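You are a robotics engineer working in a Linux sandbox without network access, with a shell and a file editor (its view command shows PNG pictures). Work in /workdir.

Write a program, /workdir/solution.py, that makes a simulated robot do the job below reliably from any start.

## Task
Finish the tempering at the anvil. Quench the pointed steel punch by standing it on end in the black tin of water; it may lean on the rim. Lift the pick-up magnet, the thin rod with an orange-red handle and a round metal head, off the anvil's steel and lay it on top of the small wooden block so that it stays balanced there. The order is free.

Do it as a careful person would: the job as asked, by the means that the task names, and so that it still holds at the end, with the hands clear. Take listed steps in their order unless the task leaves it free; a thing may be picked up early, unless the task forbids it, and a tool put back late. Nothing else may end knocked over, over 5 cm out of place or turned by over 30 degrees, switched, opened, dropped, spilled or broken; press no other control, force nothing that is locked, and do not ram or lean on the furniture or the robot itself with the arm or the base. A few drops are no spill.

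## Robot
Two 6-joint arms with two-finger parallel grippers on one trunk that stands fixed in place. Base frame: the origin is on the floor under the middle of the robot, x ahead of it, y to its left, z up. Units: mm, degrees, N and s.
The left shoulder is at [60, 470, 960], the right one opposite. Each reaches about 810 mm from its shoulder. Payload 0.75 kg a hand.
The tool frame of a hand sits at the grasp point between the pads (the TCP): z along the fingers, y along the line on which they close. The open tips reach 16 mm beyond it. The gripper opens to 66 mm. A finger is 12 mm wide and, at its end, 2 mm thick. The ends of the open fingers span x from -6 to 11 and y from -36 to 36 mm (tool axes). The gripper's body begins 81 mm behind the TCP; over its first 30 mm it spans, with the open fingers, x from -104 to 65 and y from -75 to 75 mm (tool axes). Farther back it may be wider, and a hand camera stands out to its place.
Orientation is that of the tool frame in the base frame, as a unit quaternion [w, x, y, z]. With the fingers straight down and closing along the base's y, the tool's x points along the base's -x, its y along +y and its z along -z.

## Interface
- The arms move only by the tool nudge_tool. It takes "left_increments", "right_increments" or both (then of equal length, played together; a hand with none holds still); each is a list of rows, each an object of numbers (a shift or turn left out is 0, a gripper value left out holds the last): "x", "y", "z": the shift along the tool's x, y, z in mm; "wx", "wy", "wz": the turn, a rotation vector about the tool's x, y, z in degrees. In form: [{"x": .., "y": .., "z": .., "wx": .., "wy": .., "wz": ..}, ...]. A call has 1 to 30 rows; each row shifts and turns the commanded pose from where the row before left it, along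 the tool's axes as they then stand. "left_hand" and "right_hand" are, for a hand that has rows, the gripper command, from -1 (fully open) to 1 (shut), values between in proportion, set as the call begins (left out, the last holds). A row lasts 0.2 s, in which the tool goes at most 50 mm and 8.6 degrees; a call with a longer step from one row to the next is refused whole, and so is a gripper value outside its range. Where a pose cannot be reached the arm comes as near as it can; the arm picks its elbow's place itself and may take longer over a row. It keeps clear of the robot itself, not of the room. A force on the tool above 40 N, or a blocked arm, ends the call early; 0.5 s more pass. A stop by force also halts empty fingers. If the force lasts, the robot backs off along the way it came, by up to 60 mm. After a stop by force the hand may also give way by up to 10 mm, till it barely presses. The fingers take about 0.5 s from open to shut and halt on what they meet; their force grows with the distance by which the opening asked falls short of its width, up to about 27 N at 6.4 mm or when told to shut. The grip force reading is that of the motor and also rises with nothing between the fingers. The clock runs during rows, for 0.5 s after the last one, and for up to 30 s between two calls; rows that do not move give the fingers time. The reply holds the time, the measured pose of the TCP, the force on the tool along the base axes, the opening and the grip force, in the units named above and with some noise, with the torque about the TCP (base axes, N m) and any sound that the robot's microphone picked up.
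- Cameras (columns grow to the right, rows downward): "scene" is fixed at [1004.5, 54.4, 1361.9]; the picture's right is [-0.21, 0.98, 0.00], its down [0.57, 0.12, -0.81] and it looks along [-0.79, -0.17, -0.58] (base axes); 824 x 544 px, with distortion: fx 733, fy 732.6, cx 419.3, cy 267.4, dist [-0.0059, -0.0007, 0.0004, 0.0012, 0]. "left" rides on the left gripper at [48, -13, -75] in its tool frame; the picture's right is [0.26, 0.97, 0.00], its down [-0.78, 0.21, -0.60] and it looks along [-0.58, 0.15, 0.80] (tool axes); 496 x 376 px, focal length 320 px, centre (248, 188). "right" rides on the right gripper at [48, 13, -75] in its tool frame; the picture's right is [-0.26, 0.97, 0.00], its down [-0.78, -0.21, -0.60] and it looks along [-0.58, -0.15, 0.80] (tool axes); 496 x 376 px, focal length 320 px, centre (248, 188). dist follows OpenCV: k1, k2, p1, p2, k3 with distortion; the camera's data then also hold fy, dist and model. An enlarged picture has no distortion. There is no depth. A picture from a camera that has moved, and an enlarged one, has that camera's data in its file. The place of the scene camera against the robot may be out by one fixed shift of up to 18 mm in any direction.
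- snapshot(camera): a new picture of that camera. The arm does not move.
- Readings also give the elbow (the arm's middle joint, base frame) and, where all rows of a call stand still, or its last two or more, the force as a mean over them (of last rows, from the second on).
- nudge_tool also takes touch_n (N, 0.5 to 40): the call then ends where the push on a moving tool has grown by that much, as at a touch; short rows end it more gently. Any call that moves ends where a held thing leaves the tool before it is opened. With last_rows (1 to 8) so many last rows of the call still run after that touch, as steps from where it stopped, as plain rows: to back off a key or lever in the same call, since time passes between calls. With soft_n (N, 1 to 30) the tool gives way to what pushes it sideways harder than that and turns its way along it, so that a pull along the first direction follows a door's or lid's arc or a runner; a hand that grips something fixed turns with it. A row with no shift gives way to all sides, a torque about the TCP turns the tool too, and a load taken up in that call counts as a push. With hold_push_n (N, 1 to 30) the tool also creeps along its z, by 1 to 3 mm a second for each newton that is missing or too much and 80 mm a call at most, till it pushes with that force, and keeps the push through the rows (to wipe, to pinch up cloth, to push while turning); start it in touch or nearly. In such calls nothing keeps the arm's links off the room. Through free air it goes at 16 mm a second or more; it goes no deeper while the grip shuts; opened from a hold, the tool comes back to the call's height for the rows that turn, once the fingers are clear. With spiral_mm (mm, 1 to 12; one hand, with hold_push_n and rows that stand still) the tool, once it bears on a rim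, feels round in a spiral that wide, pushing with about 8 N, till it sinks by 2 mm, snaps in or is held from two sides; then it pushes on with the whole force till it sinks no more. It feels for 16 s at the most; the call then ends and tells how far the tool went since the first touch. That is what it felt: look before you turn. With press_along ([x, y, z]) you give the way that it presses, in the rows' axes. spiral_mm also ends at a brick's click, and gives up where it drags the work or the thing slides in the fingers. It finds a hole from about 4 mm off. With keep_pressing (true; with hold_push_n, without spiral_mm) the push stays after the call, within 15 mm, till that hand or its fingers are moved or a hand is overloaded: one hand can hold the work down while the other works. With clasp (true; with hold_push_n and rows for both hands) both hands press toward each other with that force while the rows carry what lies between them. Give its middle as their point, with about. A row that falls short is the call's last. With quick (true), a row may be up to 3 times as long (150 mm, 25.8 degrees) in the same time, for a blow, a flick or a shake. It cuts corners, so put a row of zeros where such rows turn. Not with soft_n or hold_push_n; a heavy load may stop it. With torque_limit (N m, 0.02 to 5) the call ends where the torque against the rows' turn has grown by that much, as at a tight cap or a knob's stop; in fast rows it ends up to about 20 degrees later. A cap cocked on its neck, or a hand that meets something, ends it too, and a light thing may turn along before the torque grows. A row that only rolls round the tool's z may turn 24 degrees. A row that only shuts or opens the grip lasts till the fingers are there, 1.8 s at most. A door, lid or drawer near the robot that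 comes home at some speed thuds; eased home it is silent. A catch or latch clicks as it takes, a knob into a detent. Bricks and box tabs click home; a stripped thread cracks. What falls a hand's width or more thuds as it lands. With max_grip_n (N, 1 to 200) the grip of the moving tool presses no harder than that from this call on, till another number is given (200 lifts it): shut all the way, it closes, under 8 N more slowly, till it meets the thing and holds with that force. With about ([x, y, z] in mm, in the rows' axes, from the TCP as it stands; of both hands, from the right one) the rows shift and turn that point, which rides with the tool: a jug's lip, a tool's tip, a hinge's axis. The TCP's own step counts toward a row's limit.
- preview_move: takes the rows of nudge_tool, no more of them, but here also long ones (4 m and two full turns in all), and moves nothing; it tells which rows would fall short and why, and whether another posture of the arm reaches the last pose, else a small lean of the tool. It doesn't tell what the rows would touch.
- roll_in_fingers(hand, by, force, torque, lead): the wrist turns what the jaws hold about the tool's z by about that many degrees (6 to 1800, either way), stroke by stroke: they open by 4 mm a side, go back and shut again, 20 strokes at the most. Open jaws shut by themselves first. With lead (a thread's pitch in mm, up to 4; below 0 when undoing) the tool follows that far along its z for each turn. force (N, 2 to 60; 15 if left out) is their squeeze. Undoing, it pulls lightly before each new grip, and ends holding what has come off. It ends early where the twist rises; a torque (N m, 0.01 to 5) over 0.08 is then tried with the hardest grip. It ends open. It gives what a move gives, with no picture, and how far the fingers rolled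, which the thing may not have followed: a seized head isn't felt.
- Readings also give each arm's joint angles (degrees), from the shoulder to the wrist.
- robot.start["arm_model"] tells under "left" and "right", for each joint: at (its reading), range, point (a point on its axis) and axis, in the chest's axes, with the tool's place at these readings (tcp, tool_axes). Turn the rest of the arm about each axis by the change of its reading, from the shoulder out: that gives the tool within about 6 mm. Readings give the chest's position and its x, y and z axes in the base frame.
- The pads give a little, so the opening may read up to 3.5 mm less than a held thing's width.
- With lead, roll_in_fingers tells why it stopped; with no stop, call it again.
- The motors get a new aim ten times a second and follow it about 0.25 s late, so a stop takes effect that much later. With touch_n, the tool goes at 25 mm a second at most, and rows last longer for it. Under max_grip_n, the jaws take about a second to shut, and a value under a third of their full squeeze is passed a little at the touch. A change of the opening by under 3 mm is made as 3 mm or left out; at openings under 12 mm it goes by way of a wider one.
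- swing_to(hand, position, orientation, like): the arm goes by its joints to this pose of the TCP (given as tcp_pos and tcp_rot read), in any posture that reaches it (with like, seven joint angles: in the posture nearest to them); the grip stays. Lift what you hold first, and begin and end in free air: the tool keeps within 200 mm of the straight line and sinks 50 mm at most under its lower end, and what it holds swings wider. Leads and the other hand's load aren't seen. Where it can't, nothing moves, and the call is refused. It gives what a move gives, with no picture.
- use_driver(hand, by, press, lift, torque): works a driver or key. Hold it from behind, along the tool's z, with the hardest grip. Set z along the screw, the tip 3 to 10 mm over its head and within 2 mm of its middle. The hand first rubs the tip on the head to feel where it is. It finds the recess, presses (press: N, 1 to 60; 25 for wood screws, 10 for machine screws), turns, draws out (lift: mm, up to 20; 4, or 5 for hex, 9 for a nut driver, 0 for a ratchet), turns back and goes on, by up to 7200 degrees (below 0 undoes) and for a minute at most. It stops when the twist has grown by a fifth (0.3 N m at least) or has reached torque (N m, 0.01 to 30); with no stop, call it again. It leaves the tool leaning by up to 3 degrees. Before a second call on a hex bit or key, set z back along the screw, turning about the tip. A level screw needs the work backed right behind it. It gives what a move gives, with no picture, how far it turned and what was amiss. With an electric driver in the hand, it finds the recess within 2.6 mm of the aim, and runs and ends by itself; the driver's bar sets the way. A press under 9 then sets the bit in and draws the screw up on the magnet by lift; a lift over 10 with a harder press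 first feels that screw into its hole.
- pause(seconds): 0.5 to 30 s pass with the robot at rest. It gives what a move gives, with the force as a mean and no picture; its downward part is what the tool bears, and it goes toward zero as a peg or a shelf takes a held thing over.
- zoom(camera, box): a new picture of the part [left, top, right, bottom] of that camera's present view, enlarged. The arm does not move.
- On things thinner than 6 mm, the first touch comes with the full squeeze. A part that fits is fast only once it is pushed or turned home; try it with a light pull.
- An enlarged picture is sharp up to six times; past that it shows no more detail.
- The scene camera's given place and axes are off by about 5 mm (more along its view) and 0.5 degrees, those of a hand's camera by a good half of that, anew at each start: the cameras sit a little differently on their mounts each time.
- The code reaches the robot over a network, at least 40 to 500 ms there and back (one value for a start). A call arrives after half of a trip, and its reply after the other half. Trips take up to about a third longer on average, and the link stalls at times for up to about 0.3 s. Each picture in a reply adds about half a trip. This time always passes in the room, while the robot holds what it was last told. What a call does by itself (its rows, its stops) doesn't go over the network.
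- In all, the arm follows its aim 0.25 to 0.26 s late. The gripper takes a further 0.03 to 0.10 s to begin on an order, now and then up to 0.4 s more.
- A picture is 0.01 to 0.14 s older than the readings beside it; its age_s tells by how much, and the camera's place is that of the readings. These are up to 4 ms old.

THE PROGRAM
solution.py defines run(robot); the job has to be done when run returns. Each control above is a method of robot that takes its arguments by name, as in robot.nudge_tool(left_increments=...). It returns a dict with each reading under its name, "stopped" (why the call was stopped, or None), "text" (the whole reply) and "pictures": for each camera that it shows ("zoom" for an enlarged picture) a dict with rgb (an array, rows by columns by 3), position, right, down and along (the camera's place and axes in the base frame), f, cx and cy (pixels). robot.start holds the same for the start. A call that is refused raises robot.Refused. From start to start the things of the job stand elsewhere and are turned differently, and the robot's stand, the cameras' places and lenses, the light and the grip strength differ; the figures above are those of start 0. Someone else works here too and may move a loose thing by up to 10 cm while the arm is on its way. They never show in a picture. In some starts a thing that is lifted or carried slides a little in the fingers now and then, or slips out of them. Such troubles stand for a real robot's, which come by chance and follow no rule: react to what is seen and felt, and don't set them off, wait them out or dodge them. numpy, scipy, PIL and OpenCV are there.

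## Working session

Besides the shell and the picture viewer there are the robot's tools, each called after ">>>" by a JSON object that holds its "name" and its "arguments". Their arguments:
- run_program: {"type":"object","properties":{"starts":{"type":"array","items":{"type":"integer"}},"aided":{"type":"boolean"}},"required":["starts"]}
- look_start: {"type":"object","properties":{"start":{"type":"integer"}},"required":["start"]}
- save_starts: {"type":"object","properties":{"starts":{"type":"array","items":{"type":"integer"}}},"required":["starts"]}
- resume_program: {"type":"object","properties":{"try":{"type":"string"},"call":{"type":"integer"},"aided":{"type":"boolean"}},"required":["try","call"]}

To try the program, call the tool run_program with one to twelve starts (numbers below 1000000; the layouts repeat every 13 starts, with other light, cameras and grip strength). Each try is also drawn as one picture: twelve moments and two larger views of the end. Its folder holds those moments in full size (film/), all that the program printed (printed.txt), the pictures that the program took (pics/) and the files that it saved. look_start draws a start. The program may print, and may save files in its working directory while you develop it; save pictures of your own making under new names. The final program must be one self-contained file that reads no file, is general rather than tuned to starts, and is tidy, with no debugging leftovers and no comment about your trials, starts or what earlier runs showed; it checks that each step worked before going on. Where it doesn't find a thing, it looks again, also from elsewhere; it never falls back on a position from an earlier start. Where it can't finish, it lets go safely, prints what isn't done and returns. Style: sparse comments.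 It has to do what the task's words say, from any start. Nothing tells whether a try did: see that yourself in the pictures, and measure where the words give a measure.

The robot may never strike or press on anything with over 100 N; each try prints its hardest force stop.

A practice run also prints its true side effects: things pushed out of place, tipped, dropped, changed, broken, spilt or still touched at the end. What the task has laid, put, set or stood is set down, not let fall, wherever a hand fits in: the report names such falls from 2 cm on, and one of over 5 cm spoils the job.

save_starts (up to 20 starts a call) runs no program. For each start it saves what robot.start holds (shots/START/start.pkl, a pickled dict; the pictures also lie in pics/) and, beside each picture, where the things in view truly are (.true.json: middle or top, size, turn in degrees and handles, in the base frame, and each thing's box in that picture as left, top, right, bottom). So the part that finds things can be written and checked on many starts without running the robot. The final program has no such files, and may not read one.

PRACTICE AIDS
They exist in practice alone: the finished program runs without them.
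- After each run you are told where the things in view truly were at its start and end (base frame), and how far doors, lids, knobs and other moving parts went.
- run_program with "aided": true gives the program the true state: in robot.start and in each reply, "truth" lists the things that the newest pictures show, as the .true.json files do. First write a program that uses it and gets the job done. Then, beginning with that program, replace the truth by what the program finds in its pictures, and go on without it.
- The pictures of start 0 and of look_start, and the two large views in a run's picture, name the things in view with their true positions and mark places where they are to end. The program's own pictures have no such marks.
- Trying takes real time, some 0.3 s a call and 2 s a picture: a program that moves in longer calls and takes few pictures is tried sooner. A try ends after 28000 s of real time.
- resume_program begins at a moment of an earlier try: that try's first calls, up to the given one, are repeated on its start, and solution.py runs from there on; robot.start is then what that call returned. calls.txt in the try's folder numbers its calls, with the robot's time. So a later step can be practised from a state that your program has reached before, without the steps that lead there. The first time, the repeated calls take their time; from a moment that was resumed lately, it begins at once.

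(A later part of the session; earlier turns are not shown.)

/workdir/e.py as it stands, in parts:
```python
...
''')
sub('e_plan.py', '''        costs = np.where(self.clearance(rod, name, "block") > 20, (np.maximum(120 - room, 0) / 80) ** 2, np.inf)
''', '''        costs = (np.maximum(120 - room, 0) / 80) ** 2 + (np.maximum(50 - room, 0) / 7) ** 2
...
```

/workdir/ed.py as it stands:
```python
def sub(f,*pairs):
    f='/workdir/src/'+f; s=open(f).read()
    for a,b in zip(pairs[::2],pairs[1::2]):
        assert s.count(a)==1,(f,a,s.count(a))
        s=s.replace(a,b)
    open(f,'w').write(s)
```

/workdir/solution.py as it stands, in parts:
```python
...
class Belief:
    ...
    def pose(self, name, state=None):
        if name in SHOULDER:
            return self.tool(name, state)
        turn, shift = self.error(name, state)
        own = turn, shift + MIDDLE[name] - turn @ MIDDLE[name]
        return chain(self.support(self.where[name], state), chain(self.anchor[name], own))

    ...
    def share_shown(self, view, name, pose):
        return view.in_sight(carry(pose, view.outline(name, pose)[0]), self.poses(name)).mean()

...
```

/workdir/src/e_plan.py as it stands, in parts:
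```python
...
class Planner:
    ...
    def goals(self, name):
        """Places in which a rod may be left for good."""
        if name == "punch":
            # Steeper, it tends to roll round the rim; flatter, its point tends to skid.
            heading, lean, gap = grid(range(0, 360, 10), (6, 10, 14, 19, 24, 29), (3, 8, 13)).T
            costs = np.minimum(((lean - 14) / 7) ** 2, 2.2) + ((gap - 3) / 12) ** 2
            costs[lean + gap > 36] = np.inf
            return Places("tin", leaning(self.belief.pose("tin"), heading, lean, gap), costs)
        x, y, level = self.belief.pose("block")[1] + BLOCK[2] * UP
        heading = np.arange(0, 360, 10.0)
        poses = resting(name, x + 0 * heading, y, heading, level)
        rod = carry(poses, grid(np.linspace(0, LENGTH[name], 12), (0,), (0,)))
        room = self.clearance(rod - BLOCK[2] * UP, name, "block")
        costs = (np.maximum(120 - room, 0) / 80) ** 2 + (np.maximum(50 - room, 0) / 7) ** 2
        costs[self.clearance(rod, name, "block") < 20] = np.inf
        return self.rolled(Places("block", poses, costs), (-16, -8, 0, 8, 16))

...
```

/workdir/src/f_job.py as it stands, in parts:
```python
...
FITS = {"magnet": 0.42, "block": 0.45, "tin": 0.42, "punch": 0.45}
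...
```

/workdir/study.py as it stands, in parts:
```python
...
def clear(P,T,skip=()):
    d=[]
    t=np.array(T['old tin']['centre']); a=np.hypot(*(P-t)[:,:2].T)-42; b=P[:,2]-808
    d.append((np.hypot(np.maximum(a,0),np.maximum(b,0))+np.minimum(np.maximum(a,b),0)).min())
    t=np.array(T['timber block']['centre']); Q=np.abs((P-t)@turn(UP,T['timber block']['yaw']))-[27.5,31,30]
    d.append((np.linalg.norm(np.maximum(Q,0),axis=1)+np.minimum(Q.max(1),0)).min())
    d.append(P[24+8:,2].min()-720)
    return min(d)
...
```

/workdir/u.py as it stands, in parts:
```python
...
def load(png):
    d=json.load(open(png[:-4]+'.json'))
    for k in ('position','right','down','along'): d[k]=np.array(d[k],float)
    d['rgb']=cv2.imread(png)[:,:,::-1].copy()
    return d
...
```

```bash
cd /workdir; cat src/f_job.py
```

```text
PARKED = np.array([(-10, -15, 100, 0, 90, 0), (-35, -15, 100, 0, 90, 0), (-35, -35, 125, 0, 85, 0),
                   (15, -35, 125, 0, 85, 0)], float)
WITHIN_REACH = (330, 700, -430, 350)
WIDTH = {"magnet": (9.0, 19.0), "punch": (14.0, 26.0)}
TIP_HEIGHT = {"magnet": -1.0, "punch": 2.5}
FITS = {"magnet": 0.42, "block": 0.45, "tin": 0.42, "punch": 0.45}
IN_TIN, IN_HAND = [2, 8, 8, 0, 6, 6], [3, 0.3, 1.5, 0, 2.5, 0.5]
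ZOOM_SCALE = 2.0
TRIES = 14


def key_points(name, pose):
    if name in LENGTH:
        return carry(pose, grid(np.linspace(0, LENGTH[name], 6), (0,), (0,)))
    if name == "tin":
        return pose[1] + lathe([(0, 30), (TIN_HEIGHT, 30)], 4, 2)
    return carry(pose, grid((-27, 27), (-30, 30), (0, BLOCK[2])))


def inner_points(name, pose):
    return carry(pose, grid(np.linspace(8, LENGTH[name] - 8, 12), (0,), (0,)))


def apart(name, a, b):
    """How far a thing's ends or corners go between two poses."""
    gaps = length(key_points(name, a)[:, None] - key_points(name, b))
    return (gaps.diagonal() if name in LENGTH else gaps.min(1)).max()


class Lookout:
    """Keeps the estimate up to date from pictures."""

    def __init__(self, robot):
        self.robot, self.belief = robot, Belief()
        self.arms = {side: Arm(self, side) for side in SHOULDER}
        self.first = {camera: View(camera, picture) for camera, picture in robot.start["pictures"].items()}
        self.mount = {side: chain(inverse(self.arms[side].tool), self.first[side].given) for side in SHOULDER}
        self.seen_by = {name: set() for name in SHAPES}
        self.taken, self.denied = {}, []
        self.footprints = collections.defaultdict(list)
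        self.mishaps, self.lead = [], dict.fromkeys(LENGTH, 0.0)

    @property
    def planner(self):
        return Planner(self.belief, sum(self.footprints.values(), []), self.mishaps)

    def in_hand(self, name):
        return self.belief.where.get(name) in SHOULDER

    def picture(self, camera, points):
        """A new picture; the scene camera's is enlarged round these points."""
        if camera == "scene":
            scene = self.first[camera]
            pixels, scale = scene.project(points, self.belief.camera(scene)), scene.scale(points).mean()
            share = max(scale / ZOOM_SCALE, *((np.ptp(pixels, axis=0) + 100 * scale) / scene.size))
            if share < 0.9:
                half = scene.size * share / 2
                centre = np.clip((pixels.min(0) + pixels.max(0)) / 2, half, scene.size - half)
                box = [int(v) for v in (*(centre - half), *(centre + half))]
                return View(camera, self.robot.zoom(camera=camera, box=box)["pictures"]["zoom"])
        return View(camera, self.robot.snapshot(camera=camera)["pictures"][camera])

    def area(self, name=None, reach=170):
        """Where a thing may be: on the narrow anvil that bears the block and the tin, not far from its last place."""
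        areas = [WITHIN_REACH]
        if marks := [self.belief.pose(thing)[1] for thing in GOAL.values() if self.seen_by[thing]]:
            ends = sorted(mark[1] for mark in marks)
            beyond = 150 if name in LENGTH and len(marks) > 1 else np.inf
            areas.append(square(np.mean(marks, axis=0), 105)[:2] + (ends[0] - beyond, ends[-1] + beyond))
        if name in self.belief.where:
            areas.append(square(middle_of(name, self.belief.pose(name)), reach))
        return np.where([True, False] * 2, np.max(areas, axis=0), np.min(areas, axis=0))

    def remoteness(self, name, pose):
        """A rod is the less likely the farther it lies from the line between the block and the tin."""
        if name not in LENGTH or not all(self.seen_by[thing] for thing in GOAL.values()):
            return 0.0
        line = np.linspace(*(self.belief.pose(thing)[1] for thing in GOAL.values()), 20)
        return max(length((line - middle_of(name, pose))[:, :2]).min() - 60, 0) / 400

    def candidates(self, view, name, area):
        """The likeliest distinct poses of a thing in a picture, each with what bears it."""
        belief, others = self.belief, self.belief.poses(name)
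        side = belief.where.get(name)
        if side in SHOULDER:
            # A hand's own camera looks along the rod, and can hardly tell how far it has slid.
            slide = 6 if view.camera == side else 40
            found = [(*hit, side) for hit in view.search_hand(name, belief.pose(name), belief.tool(side), slide)]
        else:
            solid = [thing for thing in GOAL.values() if name in LENGTH and self.seen_by[thing]]
            found = [(score - self.remoteness(name, pose), pose, "anvil")
                     for score, pose in view.search(name, others, belief.level(), area)
                     if all(distance_to(thing, others[thing], inner_points(name, pose)).min() > -2 for thing in solid)]
            if name == "magnet" and name in self.taken and "block" in others:
                block = others.pop("block")[1]
                found += [(*hit, "block") for hit in view.search(name, others, block[2] + BLOCK[2], square(block, 45))]
            if name == "punch" and name in self.taken and "tin" in others:
                found += [(*hit, "tin") for hit in view.search_tin(others["tin"])]
        if view.camera == "scene":
            found = [hit for hit in found if all(apart(name, hit[1], p) > 25 for n, p in self.denied if n == name)]
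        chosen = []
        for score, pose, where in sorted(found, key=lambda hit: -hit[0]):
            if score < 0.3 or len(chosen) == 4:
                break
            if not any(w == where and apart(name, p, pose) < 30 for p, w in chosen):
                chosen.append((pose, where))
        return [(pose, where) for pose, where in chosen
                if where not in ("anvil", "block") or belief.share_shown(view, name, pose) > 0.55]

    def find(self, view, name, area, old_fit=None):
        """Search a picture for a thing, and adopt its new place if that is more convincing than the old one."""
        def weight(belief, fit):
            if self.in_hand(name):
                return fit
            pose = belief.pose(name)
            return fit + 0.3 * belief.share_shown(view, name, pose) - self.remoteness(name, pose)

        self.belief.settle(view)
        best, to_beat = None, weight(self.belief, old_fit) + 0.05 if old_fit else 0
        for pose, where in self.candidates(view, name, area):
            trial = copy.deepcopy(self.belief)
            spread = IN_HAND if where in SHOULDER else IN_TIN if where == "tin" else flat_spread(name, 50, 10)
            trial.put(name, pose, where, spread)
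            trial, fit = trial.fitted(view, [name], align=where in SHOULDER)
            if fit.get(name, 0) > FITS[name] + 0.05 and weight(trial, fit[name]) > to_beat:
                best, to_beat = trial, weight(trial, fit[name])
        if not best:
            return False
        old, new = self.belief.poses().get(name), best.pose(name)
        stayed = bool(old) and apart(name, old, new) < 25
        if name in LENGTH and not stayed:
            turned = old and apart(name, reversed_rod(name, old), new) < 25
            self.lead[name] = -self.lead[name] if turned else 0.0
        self.seen_by[name] = {view.camera} | (self.seen_by[name] if stayed else set())
        self.belief = best
        return True

    def weigh_ends(self, view, name):
        """Add up, over the pictures, which way round a lying rod is, and turn it if the other way leads."""
        evidence = []
        for pose in (self.belief.pose(name), reversed_rod(name, self.belief.pose(name))):
            trial = copy.deepcopy(self.belief)
            trial.put(name, pose, "anvil", flat_spread(name, 5, 3))
            trial = trial.fitted(view, [name], align=False)[0]
            evidence.append(trial.ends_shown(view, name))
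        self.lead[name] += np.nan_to_num(evidence[0] - evidence[1])
        if self.lead[name] < 0:
            self.belief, self.lead[name] = trial, -self.lead[name]

    def take_in(self, view, *doubted):
        """Draw the estimate to a picture; gives the things that it bears out."""
        for name in self.belief.where:
            self.belief.loosen(name, IN_HAND if self.in_hand(name) else flat_spread(name, 0.7, 0.5))
        self.belief.settle(view)
        fits, good = {}, []
        for held in (False, True):
            before = self.belief
            self.belief, fit = before.fitted(view, [name for name in before.where if self.in_hand(name) == held])
            borne_out = [name for name in fit if fit[name] > FITS[name]]
            if len(borne_out) < len(fit):
                self.belief = before.fitted(view, borne_out)[0]
            fits, good = fits | fit, good + borne_out
        for name in good:
            self.seen_by[name].add(view.camera)
        for name in SHAPES:
            if fits.get(name, 1) < 0.7 * FITS[name]:
                self.seen_by[name].clear()
            if not self.seen_by[name]:
                found = self.find(view, name, self.area(name))
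            elif name in fits and (name in doubted or name not in good):
                lone = name in LENGTH and name in good and self.seen_by[name] == {"scene"}
                found = self.find(view, name, self.area(name, np.inf if lone else 70), fits[name])
            else:
                continue
            good += [name] * found
        for name in LENGTH:
            if name in good and self.belief.where[name] == "anvil":
                self.weigh_ends(view, name)
        return good

    def deny(self, name):
        """Drop a thing that has proved not to be where it seemed to; only a hand's camera may find it there again."""
        pose = self.belief.pose(name)
        self.denied += [(name, pose), (name, reversed_rod(name, pose))] if name in LENGTH else [(name, pose)]
        self.footprints[name].clear()
        self.lose(name)
        for side in SHOULDER:
            if not self.belief.held_by(side):
                self.belief.reset(side, ARM_SPREAD)

    def lose(self, name):
        self.belief.forget(name)
        self.seen_by[name].clear()

    def places_of(self, names):
        """Points at which to look for these things: their own, or else all over the anvil."""
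        if all(name in self.belief.where for name in names):
            return np.vstack([key_points(name, self.belief.pose(name)) for name in names])
        area = self.area()
        return grid(np.linspace(*area[:2], 5)[1:-1], np.linspace(*area[2:], 9)[1:-1], (self.belief.level(),))

    def look(self, camera, *names):
        """One picture of these things from where that camera is."""
        return self.take_in(self.picture(camera, self.places_of(names)), *names)

    def travel(self, side, tool):
        """Take an empty hand to a tool pose; tells whether there was a free way."""
        try:
            path = self.planner.route(side, tool, 40)
        except Trouble:
            return False
        self.arms[side].follow(path, 35)
        return True

    def look_round(self, side, names, tried):
        """Take an empty hand to where it sees these things well, if there is such a place, and look."""
        tool = self.planner.vantage(side, self.places_of(names), self.mount[side], self.first[side], tried)
        tried += [tool] if tool else []
        if not (tool and self.travel(side, tool)):
            return []
        if self.arms[side].opening < FULL_OPENING - 3:
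            self.arms[side].jaws(FULL_OPENING)
        return self.look(side, *names)

    def park(self, side):
        """Take an empty hand out of the way, to where it hides least of the anvil from the scene camera."""
        scene = self.first["scene"]
        anvil = scene.index(scene.project(grid((450, 500, 550), range(-300, 220, 40), (ANVIL_HEIGHT,))))

        def hidden(joints):
            mask = 0 * scene.hidden
            for part in arm_parts(side, joints, FULL_OPENING):
                scene.cover(mask, part, 5)
            return mask[anvil].sum()

        parked = min(PARKED * [1 if side == "left" else -1, 1, 1, 1, 1, 1], key=hidden)
        if not self.belief.held_by(side) and np.abs(self.arms[side].joints - parked).max() > 12:
            self.travel(side, tool_at(side, parked))

    def sure_of(self, name):
        """A rod in its place needs two witnesses, and of one on the anvil the ends must be told apart."""
        witnesses, where = len(self.seen_by[name]), self.belief.where.get(name)
        if name in LENGTH and where == "anvil":
            return witnesses > 0 and self.lead[name] > 0.15
        return witnesses > (name in GOAL and where == GOAL[name])

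    def locate(self, *names):
        """Look, from ever new places, until there is no doubt about these things."""
        tried = []
        for count, camera in enumerate(("scene", "right", "left") * 2 + ("scene",)):
            missing = [name for name in names if not self.sure_of(name)]
            if not missing:
                return
            for side in SHOULDER:
                if side != camera:
                    self.park(side)
            if camera == "scene":
                for name in missing:
                    if count and name in self.belief.where and not self.seen_by[name]:
                        self.deny(name)
                self.look(camera, *missing)
            elif not self.belief.held_by(camera):
                self.look_round(camera, missing, tried)
        self.denied.clear()
        # The punch stands on either end; the magnet balances only the right way round.
        missing = [name for name in names if not (self.sure_of(name) or name == "punch" and len(self.seen_by[name]) > 1)]
        for name in missing:
            if not self.seen_by[name]:
                self.lose(name)
        if missing:
            raise Trouble(f"the {' and the '.join(missing)} can't be made out")

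    def check(self, side, name, planned):
        """Make sure that all is as it was planned on; gives which of this thing and a held one were seen."""
        held = self.belief.held_by(side)
        names = {name, held} - {None}
        good = self.look(side, *names)
        if not held and not self.seen_by[name]:
            self.deny(name)
            raise Trouble(f"the {name} isn't under the hand")
        good += self.look("scene", *names)
        if (held == name or self.seen_by[name]) and not all(thing in good and self.seen_by[thing] for thing in names):
            good += self.look_round(OTHER[side], names, [])
            self.park(OTHER[side])
        for thing, pose in planned.items():
            now = self.belief.pose(thing)
            if thing == held:
                now = chain(inverse(self.belief.tool(side)), now)
            if apart(thing, pose, now) > (12 if thing in names else 20):
                raise Trouble(f"the {thing} has moved")
        return {thing for thing in names if thing in good and self.seen_by[thing]}


class Job(Lookout):
    def descend(self, arm, goal, height):
        """Come down to this height over a pose, through what should be free air."""
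        if arm.sink(goal, height, 4):
            raise Trouble(f"the {arm.side} hand met something on its way down")

    def take(self, name):
        planned = self.belief.poses()
        for thing, pose in planned.items():
            if self.belief.where[thing] == "anvil":
                self.footprints[thing].append(key_points(thing, pose)[np.s_[1:-1] if thing in LENGTH else np.s_[:]])
        grip = self.planner.choose_grip(name)
        if not grip:
            self.deny(name)
            raise Trouble(f"no hand can take the {name} where it seems to lie")
        side, goal = grip
        arm, grasp = self.arms[side], chain(inverse(planned[name]), goal)
        self.park(OTHER[side])
        arm.follow(self.planner.route(side, shifted(goal, 85 * UP), 35), 30)
        arm.jaws(TAKING[name] + 12)
        seen = self.check(side, name, planned)
        self.descend(arm, chain(self.belief.pose(name), grasp), 32)
        if not (self.check(side, name, planned) or seen):
            self.seen_by[name].clear()
            raise Trouble(f"the {name} isn't under the hand")
        arm.jaws(TAKING[name])
        pose = self.belief.pose(name)
        goal = chain(pose, grasp)
        tips = carry(goal, np.vstack(hand_parts(side, TAKING[name])[:2]))[:, 2].min()
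        goal = shifted(goal, (pose[1][2] - RISE[name] + 1 - tips) * UP)
        self.descend(arm, goal, 20)
        if arm.sink(goal, TIP_HEIGHT[name]) and arm.tool[1][2] > goal[1][2] + 5:
            raise Trouble(f"the fingers met something above the {name}")
        arm.ease()
        arm.jaws(0)
        if arm.opening > WIDTH[name][1]:
            # A fingertip may be caught on an edge of what bears the rod.
            arm.jaws(TAKING[name])
            arm.rise(3.5, 5)
            arm.jaws(0)
        if not WIDTH[name][0] < arm.opening < WIDTH[name][1]:
            self.deny(name)
            arm.jaws(TAKING[name])
            raise Trouble(f"the fingers missed the {name}")
        self.belief.grip(name, side, IN_HAND)
        self.taken[name] = arm.tool, self.belief.pose(name)
        self.lift(name)

    def lift(self, name):
        """Raise a rod till it is clear; the heavy punch, held by one end, may swing down between the pads."""
        arm = self.arms[self.belief.where[name]]
        may_swing = name == "punch" and length(middle_of(name, self.belief.pose(name)) - arm.tool[1]) > 18
        for count, height in enumerate((30, 25, 25, 20)):
            arm.rise(height, 6)
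            self.still_held(name)
            self.look(arm.side, name)
            if count >= may_swing and key_points(name, self.belief.pose(name))[:, 2].min() > self.belief.level() + 16:
                break

    def still_held(self, name):
        if self.arms[self.belief.where[name]].opening < WIDTH[name][0]:
            raise Trouble(f"the {name} slipped out of the fingers")

    def leave(self, name):
        side = self.belief.where[name]
        arm, planned = self.arms[side], self.belief.poses()
        planned[name] = chain(inverse(arm.tool), planned[name])
        self.still_held(name)
        place = self.planner.choose_place(name)
        if not place:
            return self.put_back(name)
        where, pose = place

        def goal():
            shift = self.belief.pose(where)[1] - planned[where][1] if where in planned else 0
            return chain(shifted(pose, shift), chain(inverse(self.belief.pose(name)), arm.tool))

        def check(poses):
            self.still_held(name)
            seen = self.check(side, where if where in planned else name, poses)
            if where in planned and where not in seen:
                self.seen_by[where].clear()
                raise Trouble(f"the {where} isn't under the {name}")
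            if name not in seen and (poses or where == "block"):
                raise Trouble(f"the {name} can't be made out in the hand")

        arm.follow(self.planner.route(side, shifted(goal(), HOVER[where] * UP), 22), 15)
        check(planned)
        self.descend(arm, goal(), 18)
        self.still_held(name)
        touched = arm.sink(goal(), -8)
        arm.ease()
        check({})
        if not (touched and self.rests(name, where, pose)):
            raise Trouble(f"the {name} didn't come to rest on the {where}")
        if where == "tin":
            self.bring_to_rim(arm)
        self.release(name, where)

    def bring_to_rim(self, arm):
        """With its point on the floor and little way to tip, the punch won't skid when it is let go."""
        (turn, end), mouth = self.belief.pose("punch"), self.belief.pose("tin")[1] + TIN_HEIGHT * UP
        out = end + turn[:, 0] * (mouth - end)[2] / turn[2, 0] - mouth
        gap = np.clip(RIM_RADIUS - BEAD - RISE["punch"] - length(out) - 1, 0, 14)
        arm.play(arm.line_to(shifted(arm.tool, gap * unit(out) - 2.5 * UP)) - self.belief.value(arm.side), 2.5)

    def rests(self, name, where, planned):
        """Whether a held rod, as it now seems to be, may be let go."""
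        pose = self.belief.pose(name)
        if where == "tin":
            point = key_points(name, pose)[-1] - self.belief.pose(where)[1]
            return length(point[:2]) < RIM_RADIUS + 4 and point[2] < TIN_FLOOR + 10
        if where == "block":
            miss = middle_of(name, pose) - self.belief.pose(where)[1] - UP * (BLOCK[2] + RISE[name])
            return length(miss[:2]) < 11 and miss[2] < 10
        return length(middle_of(name, pose) - middle_of(name, planned)) < 15

    def put_back(self, name):
        """Lay a rod down where it was taken; if it has swung in the fingers, go round its low end."""
        side = self.belief.where[name]
        arm, (tool, pose) = self.arms[side], self.taken[name]
        if self.planner.clearance(key_points(name, pose), name) < RISE[name] - 3:
            raise Trouble(f"there is no room to put the {name} down")
        axis = tool[0] @ arm.tool[0].T @ self.belief.pose(name)[0][:, 0]
        end = key_points(name, pose)[-1 if axis[2] < 0 else 0]
        swing = unit(np.cross(pose[0][:, 0], axis)) * np.degrees(np.arccos(min(pose[0][:, 0] @ axis, 1)))
        arc = shifted(tool, spin(np.linspace(1, 0, 12)[:, None] * swing) @ (tool[1] - end) + end - tool[1] + 6 * UP)
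        arm.follow(self.planner.route(side, shifted(part_of(arc, 0), 20 * UP), 16), 15)
        self.descend(arm, part_of(arc, 0), 4)
        arm.follow(joints_for(side, arc), 5)
        arm.sink(tool, -8)
        arm.ease()
        self.release(name, "anvil")

    def release(self, name, where):
        side, pose = self.belief.where[name], self.belief.pose(name)
        arm = self.arms[side]
        arm.jaws(LEAVING[name], 6)
        if where == "tin":
            self.belief.put(name, pose, where, IN_TIN)
        else:
            level = self.belief.level() + BLOCK[2] * (where == "block")
            pose = resting(name, *middle_of(name, pose)[:2], bearing(pose[0][:, 0]), level)
            self.belief.put(name, pose, where, flat_spread(name, 3, 2))
        self.seen_by[name] = {"touch"}
        arm.rise(70, 7)
        self.look(side, name)
        self.look("scene", name)

    def recover(self):
        """Lift the hands clear, and doubt what one of them has lost."""
        for side, arm in self.arms.items():
            self.mishaps.append(arm.tool)
            name = self.belief.held_by(side)
            if name and arm.opening < WIDTH[name][0]:
                self.lose(name)
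            if arm.tool[1][2] < self.belief.level() + 80:
                arm.rise(40, 8)

    def attempt(self, action, *arguments):
        try:
            action(*arguments)
        except (Trouble, self.robot.Refused) as trouble:
            print(trouble)
            if action != self.recover:
                self.attempt(self.recover)

    def done(self, name):
        return self.belief.where.get(name) == GOAL[name] and self.sure_of(name)

    def magnet_overhangs(self):
        """Whether the punch, if lifted, might knock the magnet off the block."""
        above = inner_points("punch", self.belief.pose("punch")) + BLOCK[2] * UP
        return self.done("magnet") and distance_to("magnet", self.belief.pose("magnet"), above).min() < 30

    def step(self, name):
        """Bring a rod one move nearer to its place, or turn the magnet out of its way."""
        if not self.in_hand(name):
            self.locate(name, *GOAL.values())
            if self.done(name):
                return
            if name == "punch" and self.magnet_overhangs():
                name = "magnet"
            self.take(name)
        self.locate(GOAL[name])
        self.leave(name)

    def survey(self):
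        for side in SHOULDER:
            self.park(side)
        self.look("scene", *SHAPES)
        for name in GOAL:
            self.look("scene", name)
        self.locate(*SHAPES)

    def work(self):
        for side in SHOULDER:
            self.belief = self.belief.fitted(self.first[side], [side])[0]
        self.take_in(self.first["scene"])
        self.attempt(self.survey)
        tries = collections.Counter()
        while todo := [name for name in GOAL if not self.done(name) and tries[name] < TRIES]:
            name = min(todo, key=lambda name: (not self.in_hand(name), tries[name] // 6))
            tries[name] += 1 if name in self.belief.where else 3
            self.attempt(self.step, name)
            for _ in range(3):
                if tries[name] >= TRIES and self.in_hand(name):
                    self.attempt(self.put_back, name)
            if all(map(self.done, GOAL)):
                self.attempt(self.survey)
        for side in SHOULDER:
            self.attempt(self.park, side)
        for name in GOAL:
            print(f"The {name} is {'' if self.done(name) else 'NOT '}in its place.")


def run(robot):
    Job(robot).work()
```

```bash
cd /workdir; rm -rf src_bak7; cp -r src src_bak7; python3 - <<'E'
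from ed import sub
sub('e_plan.py', "np.minimum(((lean - 14) / 7) ** 2, 2.2)", "np.minimum(((lean - 10) / 6) ** 2, 2.2)")
sub('f_job.py', """            if fits.get(name, 1) < 0.7 * FITS[name]:
                self.seen_by[name].clear()
""", """            if fits.get(name, 1) < 0.7 * FITS[name]:
                if self.belief.share_shown(view, name, self.belief.pose(name)) > 0.45:
                    self.seen_by[name].clear()
""")
E
cat inject.py; cat src/z_dev.py; cat d.sh; sh build.sh && cat inject.py >> solution.py
```

```text
# test only: faults
import os
_take, _leave, _follow, _run2 = Job.take, Job.leave, Arm.follow, run
def displace(job, name):
    rng = DEV['rng']; pose = job.belief.pose(name); m = middle_of(name, pose); DEV['case'] = None
    for _ in range(300):
        d = rng.uniform(55, 100) * unit(np.array([rng.uniform(-.4, .4), rng.choice([-1, 1]), 0]))
        new = resting(name, *(m + d)[:2], bearing(pose[0][:, 0]) + rng.uniform(-25, 25), job.belief.level())
        pts = key_points(name, new) * [1, 1, 0] + UP * 730
        if min(distance_to(n, p, pts).min() for n, p in job.belief.poses(name).items() if not job.in_hand(n)) > 14: break
    job.belief.anchor[name] = chain(inverse(job.belief.support('anvil')), new); job.belief.mean[job.belief.slot[name]] = 0
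    say('INJECT moved', name, d); print('inject: moved', name)
def take(s, name):
    if DEV['case'] == 'move ' + name: displace(s, name)
    DEV['carry'] = 0; _take(s, name); DEV['carry'] = name
def leave(s, name):
    if DEV['case'] == 'move ' + GOAL[name] and (name == 'magnet' or s.belief.where[name] == 'left'): displace(s, GOAL[name])
    _leave(s, name)
def follow(s, path, step):
    name = s.job.belief.held_by(s.side)
    if name and DEV['case'] == 'drop ' + name and DEV['carry']:
        DEV['case'] = None; n = max(int(len(path) * DEV['rng'].uniform(.2, .5)), 2); _follow(s, path[:n], step)
        say('INJECT drop', name); print('inject: dropped', name); r = s.job.robot
        r.nudge_tool(**{s.side + '_increments': [{}] * 4, s.side + '_hand': 0.0}); r.nudge_tool(**{s.side + '_increments': [{}] * 4, s.side + '_hand': 1.0})
        path = path[n - 1:]
    return _follow(s, path, step)
Job.take, Job.leave, Arm.follow = take, leave, follow
def run(robot):
    k = int(os.getcwd().split('start')[-1]) if 'start' in os.getcwd() else int(abs(robot.start['pictures']['scene']['rgb'].sum()))
    DEV['rng'] = np.random.default_rng(k); DEV['case'] = ['move magnet', 'move block', 'move punch', 'move tin', 'drop magnet', 'drop punch'][k % 6]; _run2(robot)


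# ---- development wrapper ----
import pickle, time, traceback, sys
np.set_printoptions(precision=1, suppress=True, linewidth=200)
DEV = {'log': [], 'truth': {}, 'f': None, 't': 0}
def say(*a): print(f"{DEV['t']:5.0f}", *a, file=DEV['f'], flush=True)
class Spy:
    def __init__(s, robot): s.r = robot; s.start = robot.start; s.Refused = robot.Refused; s.note('start', {}, robot.start)
    def note(s, name, kw, r):
        DEV['log'].append((name, kw, r)); DEV['t'] = r.get('t', DEV['t'])
        for t in r.get('truth') or []: DEV['truth'][t['name']] = t
        if r.get('stopped'): say('STOPPED', r['stopped'].replace('(the readings are from after the stop); the commanded pose is now the measured one', ''), [joints_for(d, (Rotation.from_quat(np.roll(r[d + '_tcp_rot'], -1)).as_matrix(), np.array(r[d + '_tcp_pos'])))[1:3].round() for d in SHOULDER if d + '_increments' in kw])
        if name == 'nudge_tool':
            extra = [l for l in r['text'].split('\n') if l.strip() and not l.startswith(('left_', 'right_', 'chest', 't:', 'left joints', 'right joints'))]
            extra = [l for l in extra if not l.startswith(('stops so far', 'stopped in'))]
            if extra: say('TEXT', extra)
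            for side in SHOULDER:
                f = length(np.array(r[side + '_contact_force'], float))
                if side + '_increments' in kw: DEV['fmax'] = max(DEV.get('fmax', 0), f)
    def __getattr__(s, name):
        def call(**kw):
            r = getattr(s.r, name)(**kw); s.note(name, kw, r); return r
        return call
def true_middle(name):
    T = DEV['truth']
    try:
        if name == 'magnet': return np.array(T['magnet handle']['centre']) + 37.5 * unit(np.array(T['magnet handle']['axis']))
        if name == 'punch': return np.array(T['stout centre punch']['centre'])
        return np.array(T[{'tin': 'old tin', 'block': 'timber block'}[name]]['centre']) - UP * {'tin': 44, 'block': 30}[name]
    except KeyError: return None
def wrap(cls, meth, after):
    old = getattr(cls, meth)
    def new(s, *a, **k):
        try: r = old(s, *a, **k)
        except Trouble as e:
            if not getattr(e, 'told', 0): say('TROUBLE', e); e.told = 1
            raise
        after(s, r, *a, **k); return r
    setattr(cls, meth, new)
_fitted = Belief.fitted
def fitted(s, view, names, align=True):
    new, fits = _fitted(s, view, names, align)
    view.notes = getattr(view, 'notes', []) + [('' if align else '?' + new.where.get(names[0], '')[:1]) + ' '.join(f'{n[:3]}{v:.2f}'.replace('0.', '.') for n, v in fits.items())]
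    return new, fits
Belief.fitted = fitted
def after_take_in(s, good, view, *doubted):
    errs = []
    for n, p in s.belief.poses().items():
        t = true_middle(n); m = p[1] + 58 * p[0][:, 0] if n == 'punch' else middle_of(n, p)
        errs.append(f"{n[:3]}@{s.belief.where[n][0]}" + ('' if t is None else str((m - t).round().astype(int).tolist()).replace(' ', '')))
    k = sum(len(r['pictures']) > 0 for _, _, r in DEV['log'])
    say(f'look#{k}', view.camera, '|'.join(view.notes), '=>', ' '.join(errs), 'lead %.2f %.2f' % tuple(s.lead.values()))
    DEV.setdefault('views', []).append((k, view.camera, view.pose, s.belief.poses(), copy.deepcopy(s.belief)))
wrap(Lookout, 'take_in', after_take_in)
def rel(pose, tool):
    g = chain(inverse(pose), tool); z = g[0][:, 2]
    return f"s={g[1][0]:.0f} a={np.degrees(np.arcsin(z[0])):.0f} r={np.degrees(np.arctan2(z[1], -z[2])):.0f} flip={g[0][0, 0] > 0}"
wrap(Planner, 'choose_grip', lambda s, r, n: say('grip', n, *((r[0], rel(s.belief.pose(n), r[1]), 'lee %.0f' % leeway(joints_for(r[0], r[1]))) if r else 'NONE')))
wrap(Planner, 'choose_place', lambda s, r, n, *a: say('place', n, *((r[0], middle_of(n, r[1]).round(), 'h=%.0f' % bearing(r[1][0][:, 0]), 'lean %.0f' % np.degrees(np.arccos(-r[1][0][2, 0]))) if r else 'NONE')))
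wrap(Arm, 'sink', lambda s, r, goal, until, *a: say('sink', until, r, 'at', s.tool[1] - goal[1], 'rot %.1f' % length(spin_of(goal[0] @ s.tool[0].T)), 'Fmax %.0f' % DEV.pop('fmax', 0)))
wrap(Arm, 'jaws', lambda s, r, o, *a: o == 0 and say('shut', s.opening))
for m in ('take', 'leave', 'step', 'recover', 'put_back'): wrap(Job, m, lambda *a, **k: None)
_run = run
def run(robot):
    DEV.update(log=[], truth={}, f=open('dev.txt', 'w'), t=0, views=[]); t = time.process_time()
    try: _run(Spy(robot))
    except Exception: say(traceback.format_exc()); print('CRASH', traceback.format_exc()[-300:])
    finally:
        say('calls', len(DEV['log']), 'cpu %.0f' % (time.process_time() - t)); DEV['f'].close()
        pickle.dump(DEV['log'], open('log.pkl', 'wb'))
        pickle.dump([(k, c, p, P, dict(b.__dict__)) for k, c, p, P, b in DEV['views']], open('views.pkl', 'wb'))
# compact log: sh d.sh RUN [looks]
if [ -n "$2" ]; then sed -E 's/\|\?[a-z]*\.?[0-9.]*//g; s/(mag|blo|tin|pun)@/\1/g' runs/$1/dev.txt | sed 's/  */ /g' | cut -c1-170; else grep -v 'look#' runs/$1/dev.txt | sed 's/  */ /g' | cut -c1-170; fi
1567 solution.py
```

>>> {"name": "run_program", "arguments": {"starts": [192,198,199,200,201,204], "aided": true}}

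```text
start 192: the program ran to its end; ended at 267 s after 131 calls; force stops 0; side effects: none; picture: runs/026_start192/film.png
truly, at the start (base frame, mm): stout centre punch middle [445.0, 30.0, 731.0], turned 90.0 degrees; old tin middle [482.0, 184.0, 764.0], turned 134.0 degrees; pick-up magnet middle [498.0, 39.0, 728.0], turned 6.0 degrees; timber block middle [534.0, -172.0, 750.0], turned -13.0 degrees; magnet handle middle [505.0, -17.0, 728.0], slid to 85.0 (shut 0.0, open 85.0)
truly, at the end (base frame, mm): stout centre punch middle [482.0, 177.0, 769.0], turned -86.0 degrees; old tin middle [481.0, 178.0, 764.0], turned 138.0 degrees; pick-up magnet middle [540.0, -148.0, 788.0], turned -10.0 degrees; timber block middle [534.0, -172.0, 750.0], turned -13.0 degrees; gas forge cord middle [615.0, -481.0, 820.0]; magnet handle middle [529.0, -205.0, 788.0], slid to 85.0 (shut 0.0, open 85.0)
truly, parts that move: magnet handle slides from 0 (shut) to 85 (open) mm: 85 at the start, 85 to 85 on the way, 85 at the end; magnet inner tube slides from 0 (shut) to 74 (open) mm: 74 at the start, 74 to 74 on the way, 74 at the end
inject: moved magnet
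the magnet isn't under the hand
the punch has moved
The magnet is in its place.
The punch is in its place.

start 198: the program ran to its end; ended at 292 s after 139 calls; force stops 0; side effects: none; picture: runs/026_start198/film.png
truly, at the start (base frame, mm): stout centre punch middle [495.0, -70.0, 731.0], turned 90.0 degrees; old tin middle [539.0, 94.0, 764.0], turned -160.0 degrees; pick-up magnet middle [548.0, -60.0, 728.0], turned 6.0 degrees; timber block middle [506.0, -184.0, 750.0], turned 63.0 degrees; magnet inner tube middle [552.0, -89.0, 728.0], slid to 74.0 (shut 0.0, open 74.0); magnet handle middle [555.0, -117.0, 728.0], slid to 85.0 (shut 0.0, open 85.0)
truly, at the end (base frame, mm): stout centre punch middle [551.0, 71.0, 780.0], turned 95.0 degrees; old tin middle [544.0, 91.0, 764.0], turned -159.0 degrees; pick-up magnet middle [488.0, -184.0, 788.0], turned 90.0 degrees; timber block middle [506.0, -184.0, 750.0], turned 63.0 degrees; magnet handle middle [545.0, -184.0, 788.0], slid to 85.0 (shut 0.0, open 85.0)
truly, parts that move: magnet inner tube slides from 0 (shut) to 74 (open) mm: 74 at the start, 74 to 74 on the way, 74 at the end; magnet handle slides from 0 (shut) to 85 (open) mm: 85 at the start, 85 to 85 on the way, 85 at the end
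inject: moved magnet
the magnet has moved
the punch didn't come to rest on the tin
The magnet is in its place.
The punch is in its place.

start 199: the program ran to its end; ended at 242 s after 125 calls; force stops 0; side effects: none; picture: runs/026_start199/film.png
truly, at the start (base frame, mm): stout centre punch middle [492.0, -43.0, 731.0], turned 106.0 degrees; old tin middle [507.0, 152.0, 764.0], turned -170.0 degrees; pick-up magnet middle [548.0, -11.0, 728.0], turned 6.0 degrees; timber block middle [532.0, -168.0, 750.0], turned 110.0 degrees; magnet handle middle [555.0, -67.0, 728.0], slid to 85.0 (shut 0.0, open 85.0); magnet inner tube middle [552.0, -39.0, 728.0], slid to 74.0 (shut 0.0, open 74.0)
truly, at the end (base frame, mm): stout centre punch middle [496.0, 131.0, 781.0], turned 40.0 degrees; old tin middle [507.0, 150.0, 764.0], turned -171.0 degrees; pick-up magnet middle [548.0, -160.0, 788.0], turned -41.0 degrees; timber block middle [532.0, -173.0, 750.0], turned 108.0 degrees; gas forge plug middle [562.0, -505.0, 930.0], turned 90.0 degrees; magnet handle middle [510.0, -204.0, 788.0], slid to 85.0 (shut 0.0, open 85.0); gas forge cord middle [665.0, -531.0, 820.0]
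truly, parts that move: magnet handle slides from 0 (shut) to 85 (open) mm: 85 at the start, 85 to 85 on the way, 85 at the end; magnet inner tube slides from 0 (shut) to 74 (open) mm: 74 at the start, 74 to 74 on the way, 74 at the end
inject: moved block
the block has moved
The magnet is in its place.
The punch is in its place.

start 200: the program ran to its end; ended at 272 s after 125 calls; force stops 0; side effects: none; picture: runs/026_start200/film.png
truly, at the start (base frame, mm): stout centre punch middle [445.0, 30.0, 731.0], turned 90.0 degrees; old tin middle [478.0, 177.0, 764.0], turned -66.0 degrees; pick-up magnet middle [498.0, 39.0, 728.0], turned 6.0 degrees; timber block middle [482.0, -110.0, 750.0], turned -131.0 degrees; magnet handle middle [505.0, -17.0, 728.0], slid to 85.0 (shut 0.0, open 85.0)
truly, at the end (base frame, mm): stout centre punch middle [463.0, 163.0, 780.0], turned 28.0 degrees; old tin middle [478.0, 175.0, 764.0], turned -65.0 degrees; pick-up magnet middle [499.0, -89.0, 788.0], turned -30.0 degrees; timber block middle [482.0, -110.0, 750.0], turned -131.0 degrees; gas forge cord middle [615.0, -481.0, 820.0]; magnet handle middle [470.0, -138.0, 788.0], slid to 85.0 (shut 0.0, open 85.0)
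truly, parts that move: magnet handle slides from 0 (shut) to 85 (open) mm: 85 at the start, 85 to 85 on the way, 85 at the end; magnet inner tube slides from 0 (shut) to 74 (open) mm: 74 at the start, 74 to 74 on the way, 74 at the end
inject: moved punch
the punch has moved
The magnet is in its place.
The punch is in its place.

start 201: the program ran to its end; ended at 271 s after 126 calls; force stops 0; side effects: none; picture: runs/026_start201/film.png
truly, at the start (base frame, mm): stout centre punch middle [445.0, 30.0, 731.0], turned 90.0 degrees; old tin middle [475.0, 160.0, 764.0], turned -69.0 degrees; pick-up magnet middle [498.0, 39.0, 728.0], turned 6.0 degrees; timber block middle [485.0, -120.0, 750.0], turned 90.0 degrees; magnet handle middle [505.0, -17.0, 728.0], slid to 85.0 (shut 0.0, open 85.0); gas forge plug middle [512.0, -455.0, 930.0], turned 90.0 degrees
truly, at the end (base frame, mm): stout centre punch middle [453.0, 175.0, 781.0], turned 36.0 degrees; old tin middle [471.0, 187.0, 764.0], turned -67.0 degrees; pick-up magnet middle [502.0, -103.0, 788.0], turned -40.0 degrees; timber block middle [485.0, -120.0, 750.0], turned 90.0 degrees; gas forge plug middle [512.0, -455.0, 930.0], turned 90.0 degrees; gas forge cord middle [615.0, -481.0, 820.0]; magnet handle middle [465.0, -147.0, 788.0], slid to 85.0 (shut 0.0, open 85.0); magnet inner tube middle [483.0, -125.0, 788.0], slid to 74.0 (shut 0.0, open 74.0)
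truly, parts that move: magnet handle slides from 0 (shut) to 85 (open) mm: 85 at the start, 85 to 85 on the way, 85 at the end; magnet inner tube slides from 0 (shut) to 74 (open) mm: 74 at the start, 74 to 74 on the way, 74 at the end
inject: moved tin
the tin has moved
The magnet is in its place.
The punch is in its place.

start 204: the program ran to its end; ended at 252 s after 132 calls; force stops 0; side effects: none; picture: runs/026_start204/film.png
truly, at the start (base frame, mm): stout centre punch middle [499.0, -49.0, 731.0], turned -94.0 degrees; old tin middle [534.0, 133.0, 764.0], turned -129.0 degrees; pick-up magnet middle [548.0, -11.0, 728.0], turned 6.0 degrees; timber block middle [528.0, -246.0, 750.0], turned 173.0 degrees; magnet handle middle [555.0, -67.0, 728.0], slid to 85.0 (shut 0.0, open 85.0); gas forge plug middle [562.0, -505.0, 930.0], turned 90.0 degrees
truly, at the end (base frame, mm): stout centre punch middle [538.0, 129.0, 769.0], turned 58.0 degrees; old tin middle [534.0, 129.0, 764.0], turned -128.0 degrees; pick-up magnet middle [545.0, -227.0, 788.0], turned -40.0 degrees; timber block middle [528.0, -246.0, 750.0], turned 173.0 degrees; gas forge plug middle [562.0, -505.0, 930.0], turned 90.0 degrees; magnet handle middle [508.0, -271.0, 788.0], slid to 85.0 (shut 0.0, open 85.0); magnet inner tube middle [527.0, -249.0, 788.0], slid to 74.0 (shut 0.0, open 74.0); gas forge cord middle [665.0, -531.0, 820.0]
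truly, parts that move: magnet handle slides from 0 (shut) to 85 (open) mm: 85 at the start, 85 to 85 on the way, 85 at the end; magnet inner tube slides from 0 (shut) to 74 (open) mm: 74 at the start, 74 to 74 on the way, 74 at the end
inject: moved magnet
the magnet isn't under the hand
The magnet is in its place.
The punch is in its place.
```

```bash
cd /workdir; sh d.sh 026_start201 looks | sed -n 1,200p | awk 'NR>14' | cut -c1-200; echo; sh d.sh 026_start198 | tail -30
```

```text
 56 shut 14.3
 59 look#11 right pun.70| => bloa[11,-12,0] magr[11,-15,0] tina[10,-7,1] puna[11,-10,0] lead 0.43 0.92
 59 place magnet block [ 496. -132. 787.] h=50 lean 90
 66 look#12 right blo.90| => bloa[9,-8,0] magr[3,-10,1] tina[10,-4,1] puna[10,-7,0] lead 0.43 0.92
 66 look#13 scene blo.84 pun.74|mag.66|mag.66|mag.26|mag.18| => bloa[9,-8,0] magr[6,-6,2] tina[10,-4,1] puna[9,-6,0] lead 0.43 0.92
 73 sink 18 False at [-0.5 -1.4 15.2] rot 0.1 Fmax 27
 78 sink -8 True at [2.7 1.5 1.5] rot 0.8 Fmax 19
 79 look#14 right blo.94| => bloa[8,-7,0] magr[7,-6,2] tina[10,-3,1] puna[9,-6,0] lead 0.43 0.92
 79 look#15 scene blo.84 pun.72|mag.64|mag.64|mag.25|mag.29|mag.17 => bloa[8,-7,0] magr[6,-7,2] tina[9,-3,1] puna[9,-6,0] lead 0.43 0.92
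 87 look#16 right blo.89 mag.89| => bloa[9,-6,0] magb[7,-9,0] tina[10,-2,1] puna[10,-5,0] lead 0.43 0.92
 87 look#17 scene blo.84 mag.75 pun.79| => bloa[9,-6,0] magb[7,-8,0] tina[10,-2,1] puna[9,-5,0] lead 0.43 0.92
 87 grip punch right s=53 a=24 r=-0 flip=False lee 6
 106 look#18 right tin.64 pun.54| => bloa[9,-6,0] magb[7,-8,0] tina[10,-4,1] puna[9,-4,1] lead 0.43 0.92
 106 look#19 scene blo.84 tin.62 pun.64| => bloa[9,-6,0] magb[7,-8,0] tina[10,-3,0] puna[9,-4,1] lead 0.43 0.92
 112 sink 32 False at [-0.5 1.2 33.8] rot 0.4 Fmax 27
 112 look#20 right tin.58 pun.66| => bloa[9,-6,0] magb[7,-8,0] tina[10,-4,1] puna[9,-4,1] lead 0.43 0.92
 112 look#21 scene blo.84 tin.63 pun.65| => bloa[9,-6,0] magb[7,-8,0] tina[10,-3,1] puna[9,-4,1] lead 0.43 0.92
 117 sink 20 False at [-2.3 -0.9 16.9] rot 0.3 Fmax 18
 121 sink 2.5 False at [ 0.2 0.7 -0. ] rot 0.2 Fmax 26
 124 shut 21.6
 130 look#22 right tin.48|pun.88|pun.81|pun.47|pun.31|pun.31 => bloa[9,-6,0] magb[7,-8,0] tina[10,-3,1] punr[9,-3,1] lead 0.43 0.92
 130 place punch anvil [488. 0. 731.] h=0 lean 90
 140 look#23 right |pun.83|pun.78|pun.45|pun.29|pun.26 => bloa[9,-6,0] magb[7,-8,0] tina[10,-3,1] punr[10,-4,1] lead 0.43 0.92
 140 look#24 scene mag.50 tin.58|pun.78|pun.78|pun.25|pun.11|pun.29 => bloa[9,-6,0] magb[7,-8,0] tina[10,-3,1] punr[9,-4,2] lead 0.43 0.92
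 143 sink 18 False at [ 0.4 0.7 17.1] rot 0.2 Fmax 23
 149 sink -8 True at [2.6 3. 3. ] rot 0.9 Fmax 27
 150 look#25 right |pun.82|pun.85|pun.33|pun.27|pun.34 => bloa[9,-6,0] magb[7,-8,0] tina[10,-3,1] punr[13,-4,0] lead 0.43 0.92
 150 look#26 scene mag.59 tin.65|pun.50|pun.50|pun.17|| => bloa[9,-6,0] magb[7,-8,0] tina[10,-3,1] punr[10,-5,0] lead 0.43 0.92
 159 look#27 right pun.77| => bloa[9,-6,0] magb[7,-9,0] tina[10,-3,1] puna[11,-6,0] lead 0.43 0.92
 159 look#28 scene blo.83 tin.64 pun.62| => bloa[9,-6,0] magb[7,-9,0] tina[10,-3,1] puna[10,-6,0] lead 0.43 1.39
 159 grip punch left s=25 a=42 r=-0 flip=True lee 8
 184 look#29 left pun.71| => bloa[9,-6,0] magb[7,-8,0] tina[10,-3,2] puna[10,-6,1] lead 0.43 1.76
 184 look#30 scene mag.49 tin.65 pun.65| => bloa[9,-6,0] magb[6,-8,0] tina[10,-3,2] puna[10,-6,1] lead 0.43 2.21
 196 sink 32 False at [-0. -3.8 31.8] rot 0.4 Fmax 23
 196 look#31 left pun.79| => bloa[8,-6,1] magb[6,-8,0] tina[9,-2,2] puna[9,-5,1] lead 0.43 2.21
 196 look#32 scene blo.91 mag.61 tin.65 pun.59| => bloa[8,-6,0] magb[6,-8,0] tina[9,-2,2] puna[9,-5,1] lead 0.43 2.21
 203 sink 20 False at [ 0.6 0.5 19.8] rot 0.4 Fmax 7
 206 sink 2.5 False at [-1.4 -0.1 1.5] rot 0.3 Fmax 22
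 208 shut 21.6
 212 look#33 left |pun.92|pun.92|pun.50|pun.53|pun.37 => bloa[8,-6,0] magb[6,-8,0] tina[9,-2,3] punl[8,-5,1] lead 0.43 2.21
 216 look#34 left |pun.93|pun.90|pun.51|pun.55|pun.34 => bloa[8,-6,0] magb[6,-8,0] tina[9,-2,2] punl[9,-3,1] lead 0.43 2.21
 216 INJECT moved tin [ 2.9 99.5 0. ]
 216 place punch tin [477. 254. 785.] h=20 lean 10
 225 look#35 left |pun.63|pun.64|pun.38|pun.43|pun.34 => bloa[8,-6,0] magb[6,-8,0] tina[15,68,1] punl[10,6,-4] lead 0.43 2.21
 225 look#36 scene tin.04||pun.61|pun.67|pun.39|pun.27|pun.36 => bloa[7,-6,0] magb[6,-8,0] tina[9,-2,1] punl[8,2,3] lead 0.43 2.21
 225 TROUBLE the tin has moved
 225 place punch tin [467. 179. 785.] h=30 lean 10
 231 look#37 left |pun.74|pun.70|pun.45|pun.53|pun.29 => bloa[7,-6,0] magb[6,-8,0] tina[9,-2,1] punl[9,-1,2] lead 0.43 2.21
 231 look#38 scene blo.96 tin.64|pun.72|pun.71|pun.29|pun.37|pun.35 => bloa[7,-5,0] magb[5,-7,0] tina[8,-2,1] punl[7,-1,1] lead 0.43 2.21
 239 sink 18 False at [-0.9 -0.4 17.2] rot 0.3 Fmax 27
 245 sink -8 True at [-0.6 -1.9 -0.6] rot 0.4 Fmax 21
 246 look#39 left tin.53|pun.79|pun.56|pun.74|pun.52|pun.42 => bloa[7,-5,0] magb[5,-7,0] tina[8,-2,1] punl[8,-1,0] lead 0.43 2.21
 246 look#40 scene tin.62| => bloa[7,-5,0] magb[5,-7,0] tina[8,-2,1] punl[8,-1,0] lead 0.43 2.21
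 258 look#41 left blo.51 pun.59| => bloa[8,-6,0] magb[5,-7,0] tina[8,2,1] punt[3,-7,0] lead 0.43 2.21
 258 look#42 scene tin.61 pun.48| => bloa[8,-6,0] magb[5,-7,0] tina[7,-1,2] punt[2,7,0] lead 0.43 2.21
 266 look#43 scene blo.85 mag.74 tin.66 pun.64| => bloa[7,-6,0] magb[5,-7,0] tina[7,-1,2] punt[6,-1,1] lead 0.43 2.21
 266 look#44 scene blo.84 mag.75| => bloa[7,-7,-1] magb[5,-7,0] tina[7,-1,2] punt[6,-1,1] lead 0.43 2.21
 266 look#45 scene blo.86 mag.68 tin.64 pun.74| => bloa[7,-7,-1] magb[5,-7,0] tina[6,-1,2] punt[6,-1,1] lead 0.43 2.21
 266 calls 127 cpu 75

 24 TROUBLE the magnet has moved
 24 grip magnet right s=95 a=12 r=-10 flip=True lee 5
 40 sink 32 False at [-1.6 0.9 30.1] rot 0.3 Fmax 23
 46 sink 20 False at [-1.6 1.4 19.1] rot 0.4 Fmax 27
 51 sink -1.0 False at [ 3.1 2.4 -1.2] rot 0.9 Fmax 28
 54 shut 14.0
 57 place magnet block [ 508. -184. 788.] h=180 lean 90
 73 sink 18 False at [ 0.5 -0.2 17.4] rot 0.4 Fmax 22
 79 sink -8 True at [ 2.4 0.5 -2.5] rot 0.7 Fmax 25
 88 grip punch right s=41 a=12 r=-0 flip=False lee 11
 109 sink 32 False at [-1.9 -1. 30.3] rot 0.5 Fmax 24
 115 sink 20 False at [-1.2 0.2 19.7] rot 0.3 Fmax 10
 118 sink 2.5 False at [0.8 0.6 1.4] rot 0.3 Fmax 26
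 121 shut 21.6
 125 place punch anvil [535. -21. 732.] h=-15 lean 90
 141 sink 18 False at [ 2.4 -0.3 20.4] rot 0.5 Fmax 28
 146 sink -8 True at [3.5 2. 1.7] rot 0.8 Fmax 32
 156 grip punch left s=28 a=48 r=0 flip=False lee 6
 188 sink 32 False at [-0.5 -2. 34.3] rot 0.5 Fmax 21
 196 sink 20 False at [ 0.9 0.5 20.1] rot 0.2 Fmax 18
 199 sink 2.5 False at [0.6 0.3 1.8] rot 0.3 Fmax 21
 202 shut 21.6
 211 place punch tin [551. 85. 786.] h=130 lean 10
 232 sink 18 False at [-0.2 -1.1 19.4] rot 0.1 Fmax 24
 238 sink -8 False at [-0.5 1. -9.3] rot 0.2 Fmax 6
 240 TROUBLE the punch didn't come to rest on the tin
 240 place punch tin [548. 79. 785.] h=110 lean 10
 255 sink 18 False at [ 0.7 -0.3 19.9] rot 0.3 Fmax 18
 264 sink -8 True at [ 1.2 -2.7 -6.5] rot 1.0 Fmax 12
 287 calls 140 cpu 74
```

```bash
cd /workdir; cat > t_tin.py <<'E'
import pickle,sys,numpy as np
log=pickle.load(open(f'runs/{sys.argv[1]}/log.pkl','rb'))
name=sys.argv[2] if len(sys.argv)>2 else 'old tin'
last=None
for n,kw,r in log:
    for t in r.get('truth') or []:
        if t['name']==name:
            c=np.array(t['centre'])
            if last is None or np.abs(c-last).max()>0.9: print(r.get('t'),n,kw.get('camera'),c)
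            last=c
E
python3 t_tin.py 026_start201; python3 t_tin.py 025_start189;  python3 t_tin.py 026_start198; python3 t_tin.py 026_start199 'timber block'; cat runs/026_start201/calls.txt | tail -32 | cut -c1-150
```

```text
0.0 start None [475. 160. 764.]
223.9 nudge_tool None [472. 190. 764.]
254.6 nudge_tool None [471. 187. 764.]
0.0 start None [500. 205. 764.]
131.4 nudge_tool None [496. 224. 764.]
136.1 nudge_tool None [496. 225. 764.]
326.7 nudge_tool None [496. 222. 764.]
330.3 nudge_tool None [496. 221. 764.]
0.0 start None [539.  94. 764.]
270.3 nudge_tool None [541.  92. 764.]
273.7 nudge_tool None [543.  91. 764.]
277.6 nudge_tool None [544.  91. 764.]
0.0 start None [ 532. -168.  750.]
52.6 nudge_tool None [ 532. -173.  750.]
95 211.8 s nudge_tool
96 211.9 s snapshot
97 216.4 s nudge_tool
98 216.6 s snapshot
99 223.9 s nudge_tool
100 224.8 s nudge_tool
101 225.0 s snapshot
102 225.7 s zoom
103 230.6 s nudge_tool
104 230.8 s snapshot
105 231.6 s zoom
106 234.4 s nudge_tool
107 235.8 s nudge_tool
108 237.4 s nudge_tool
109 238.7 s nudge_tool
110 240.2 s nudge_tool
111 241.3 s nudge_tool
112 242.3 s nudge_tool
113 243.4 s nudge_tool
114 244.7 s nudge_tool
115 246.2 s nudge_tool
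116 246.4 s snapshot
117 247.2 s zoom
118 252.5 s nudge_tool
119 254.6 s nudge_tool
120 258.1 s nudge_tool
121 258.2 s snapshot
122 259.3 s zoom
123 266.4 s nudge_tool
124 266.6 s zoom
125 269.2 s zoom
126 270.6 s zoom
```

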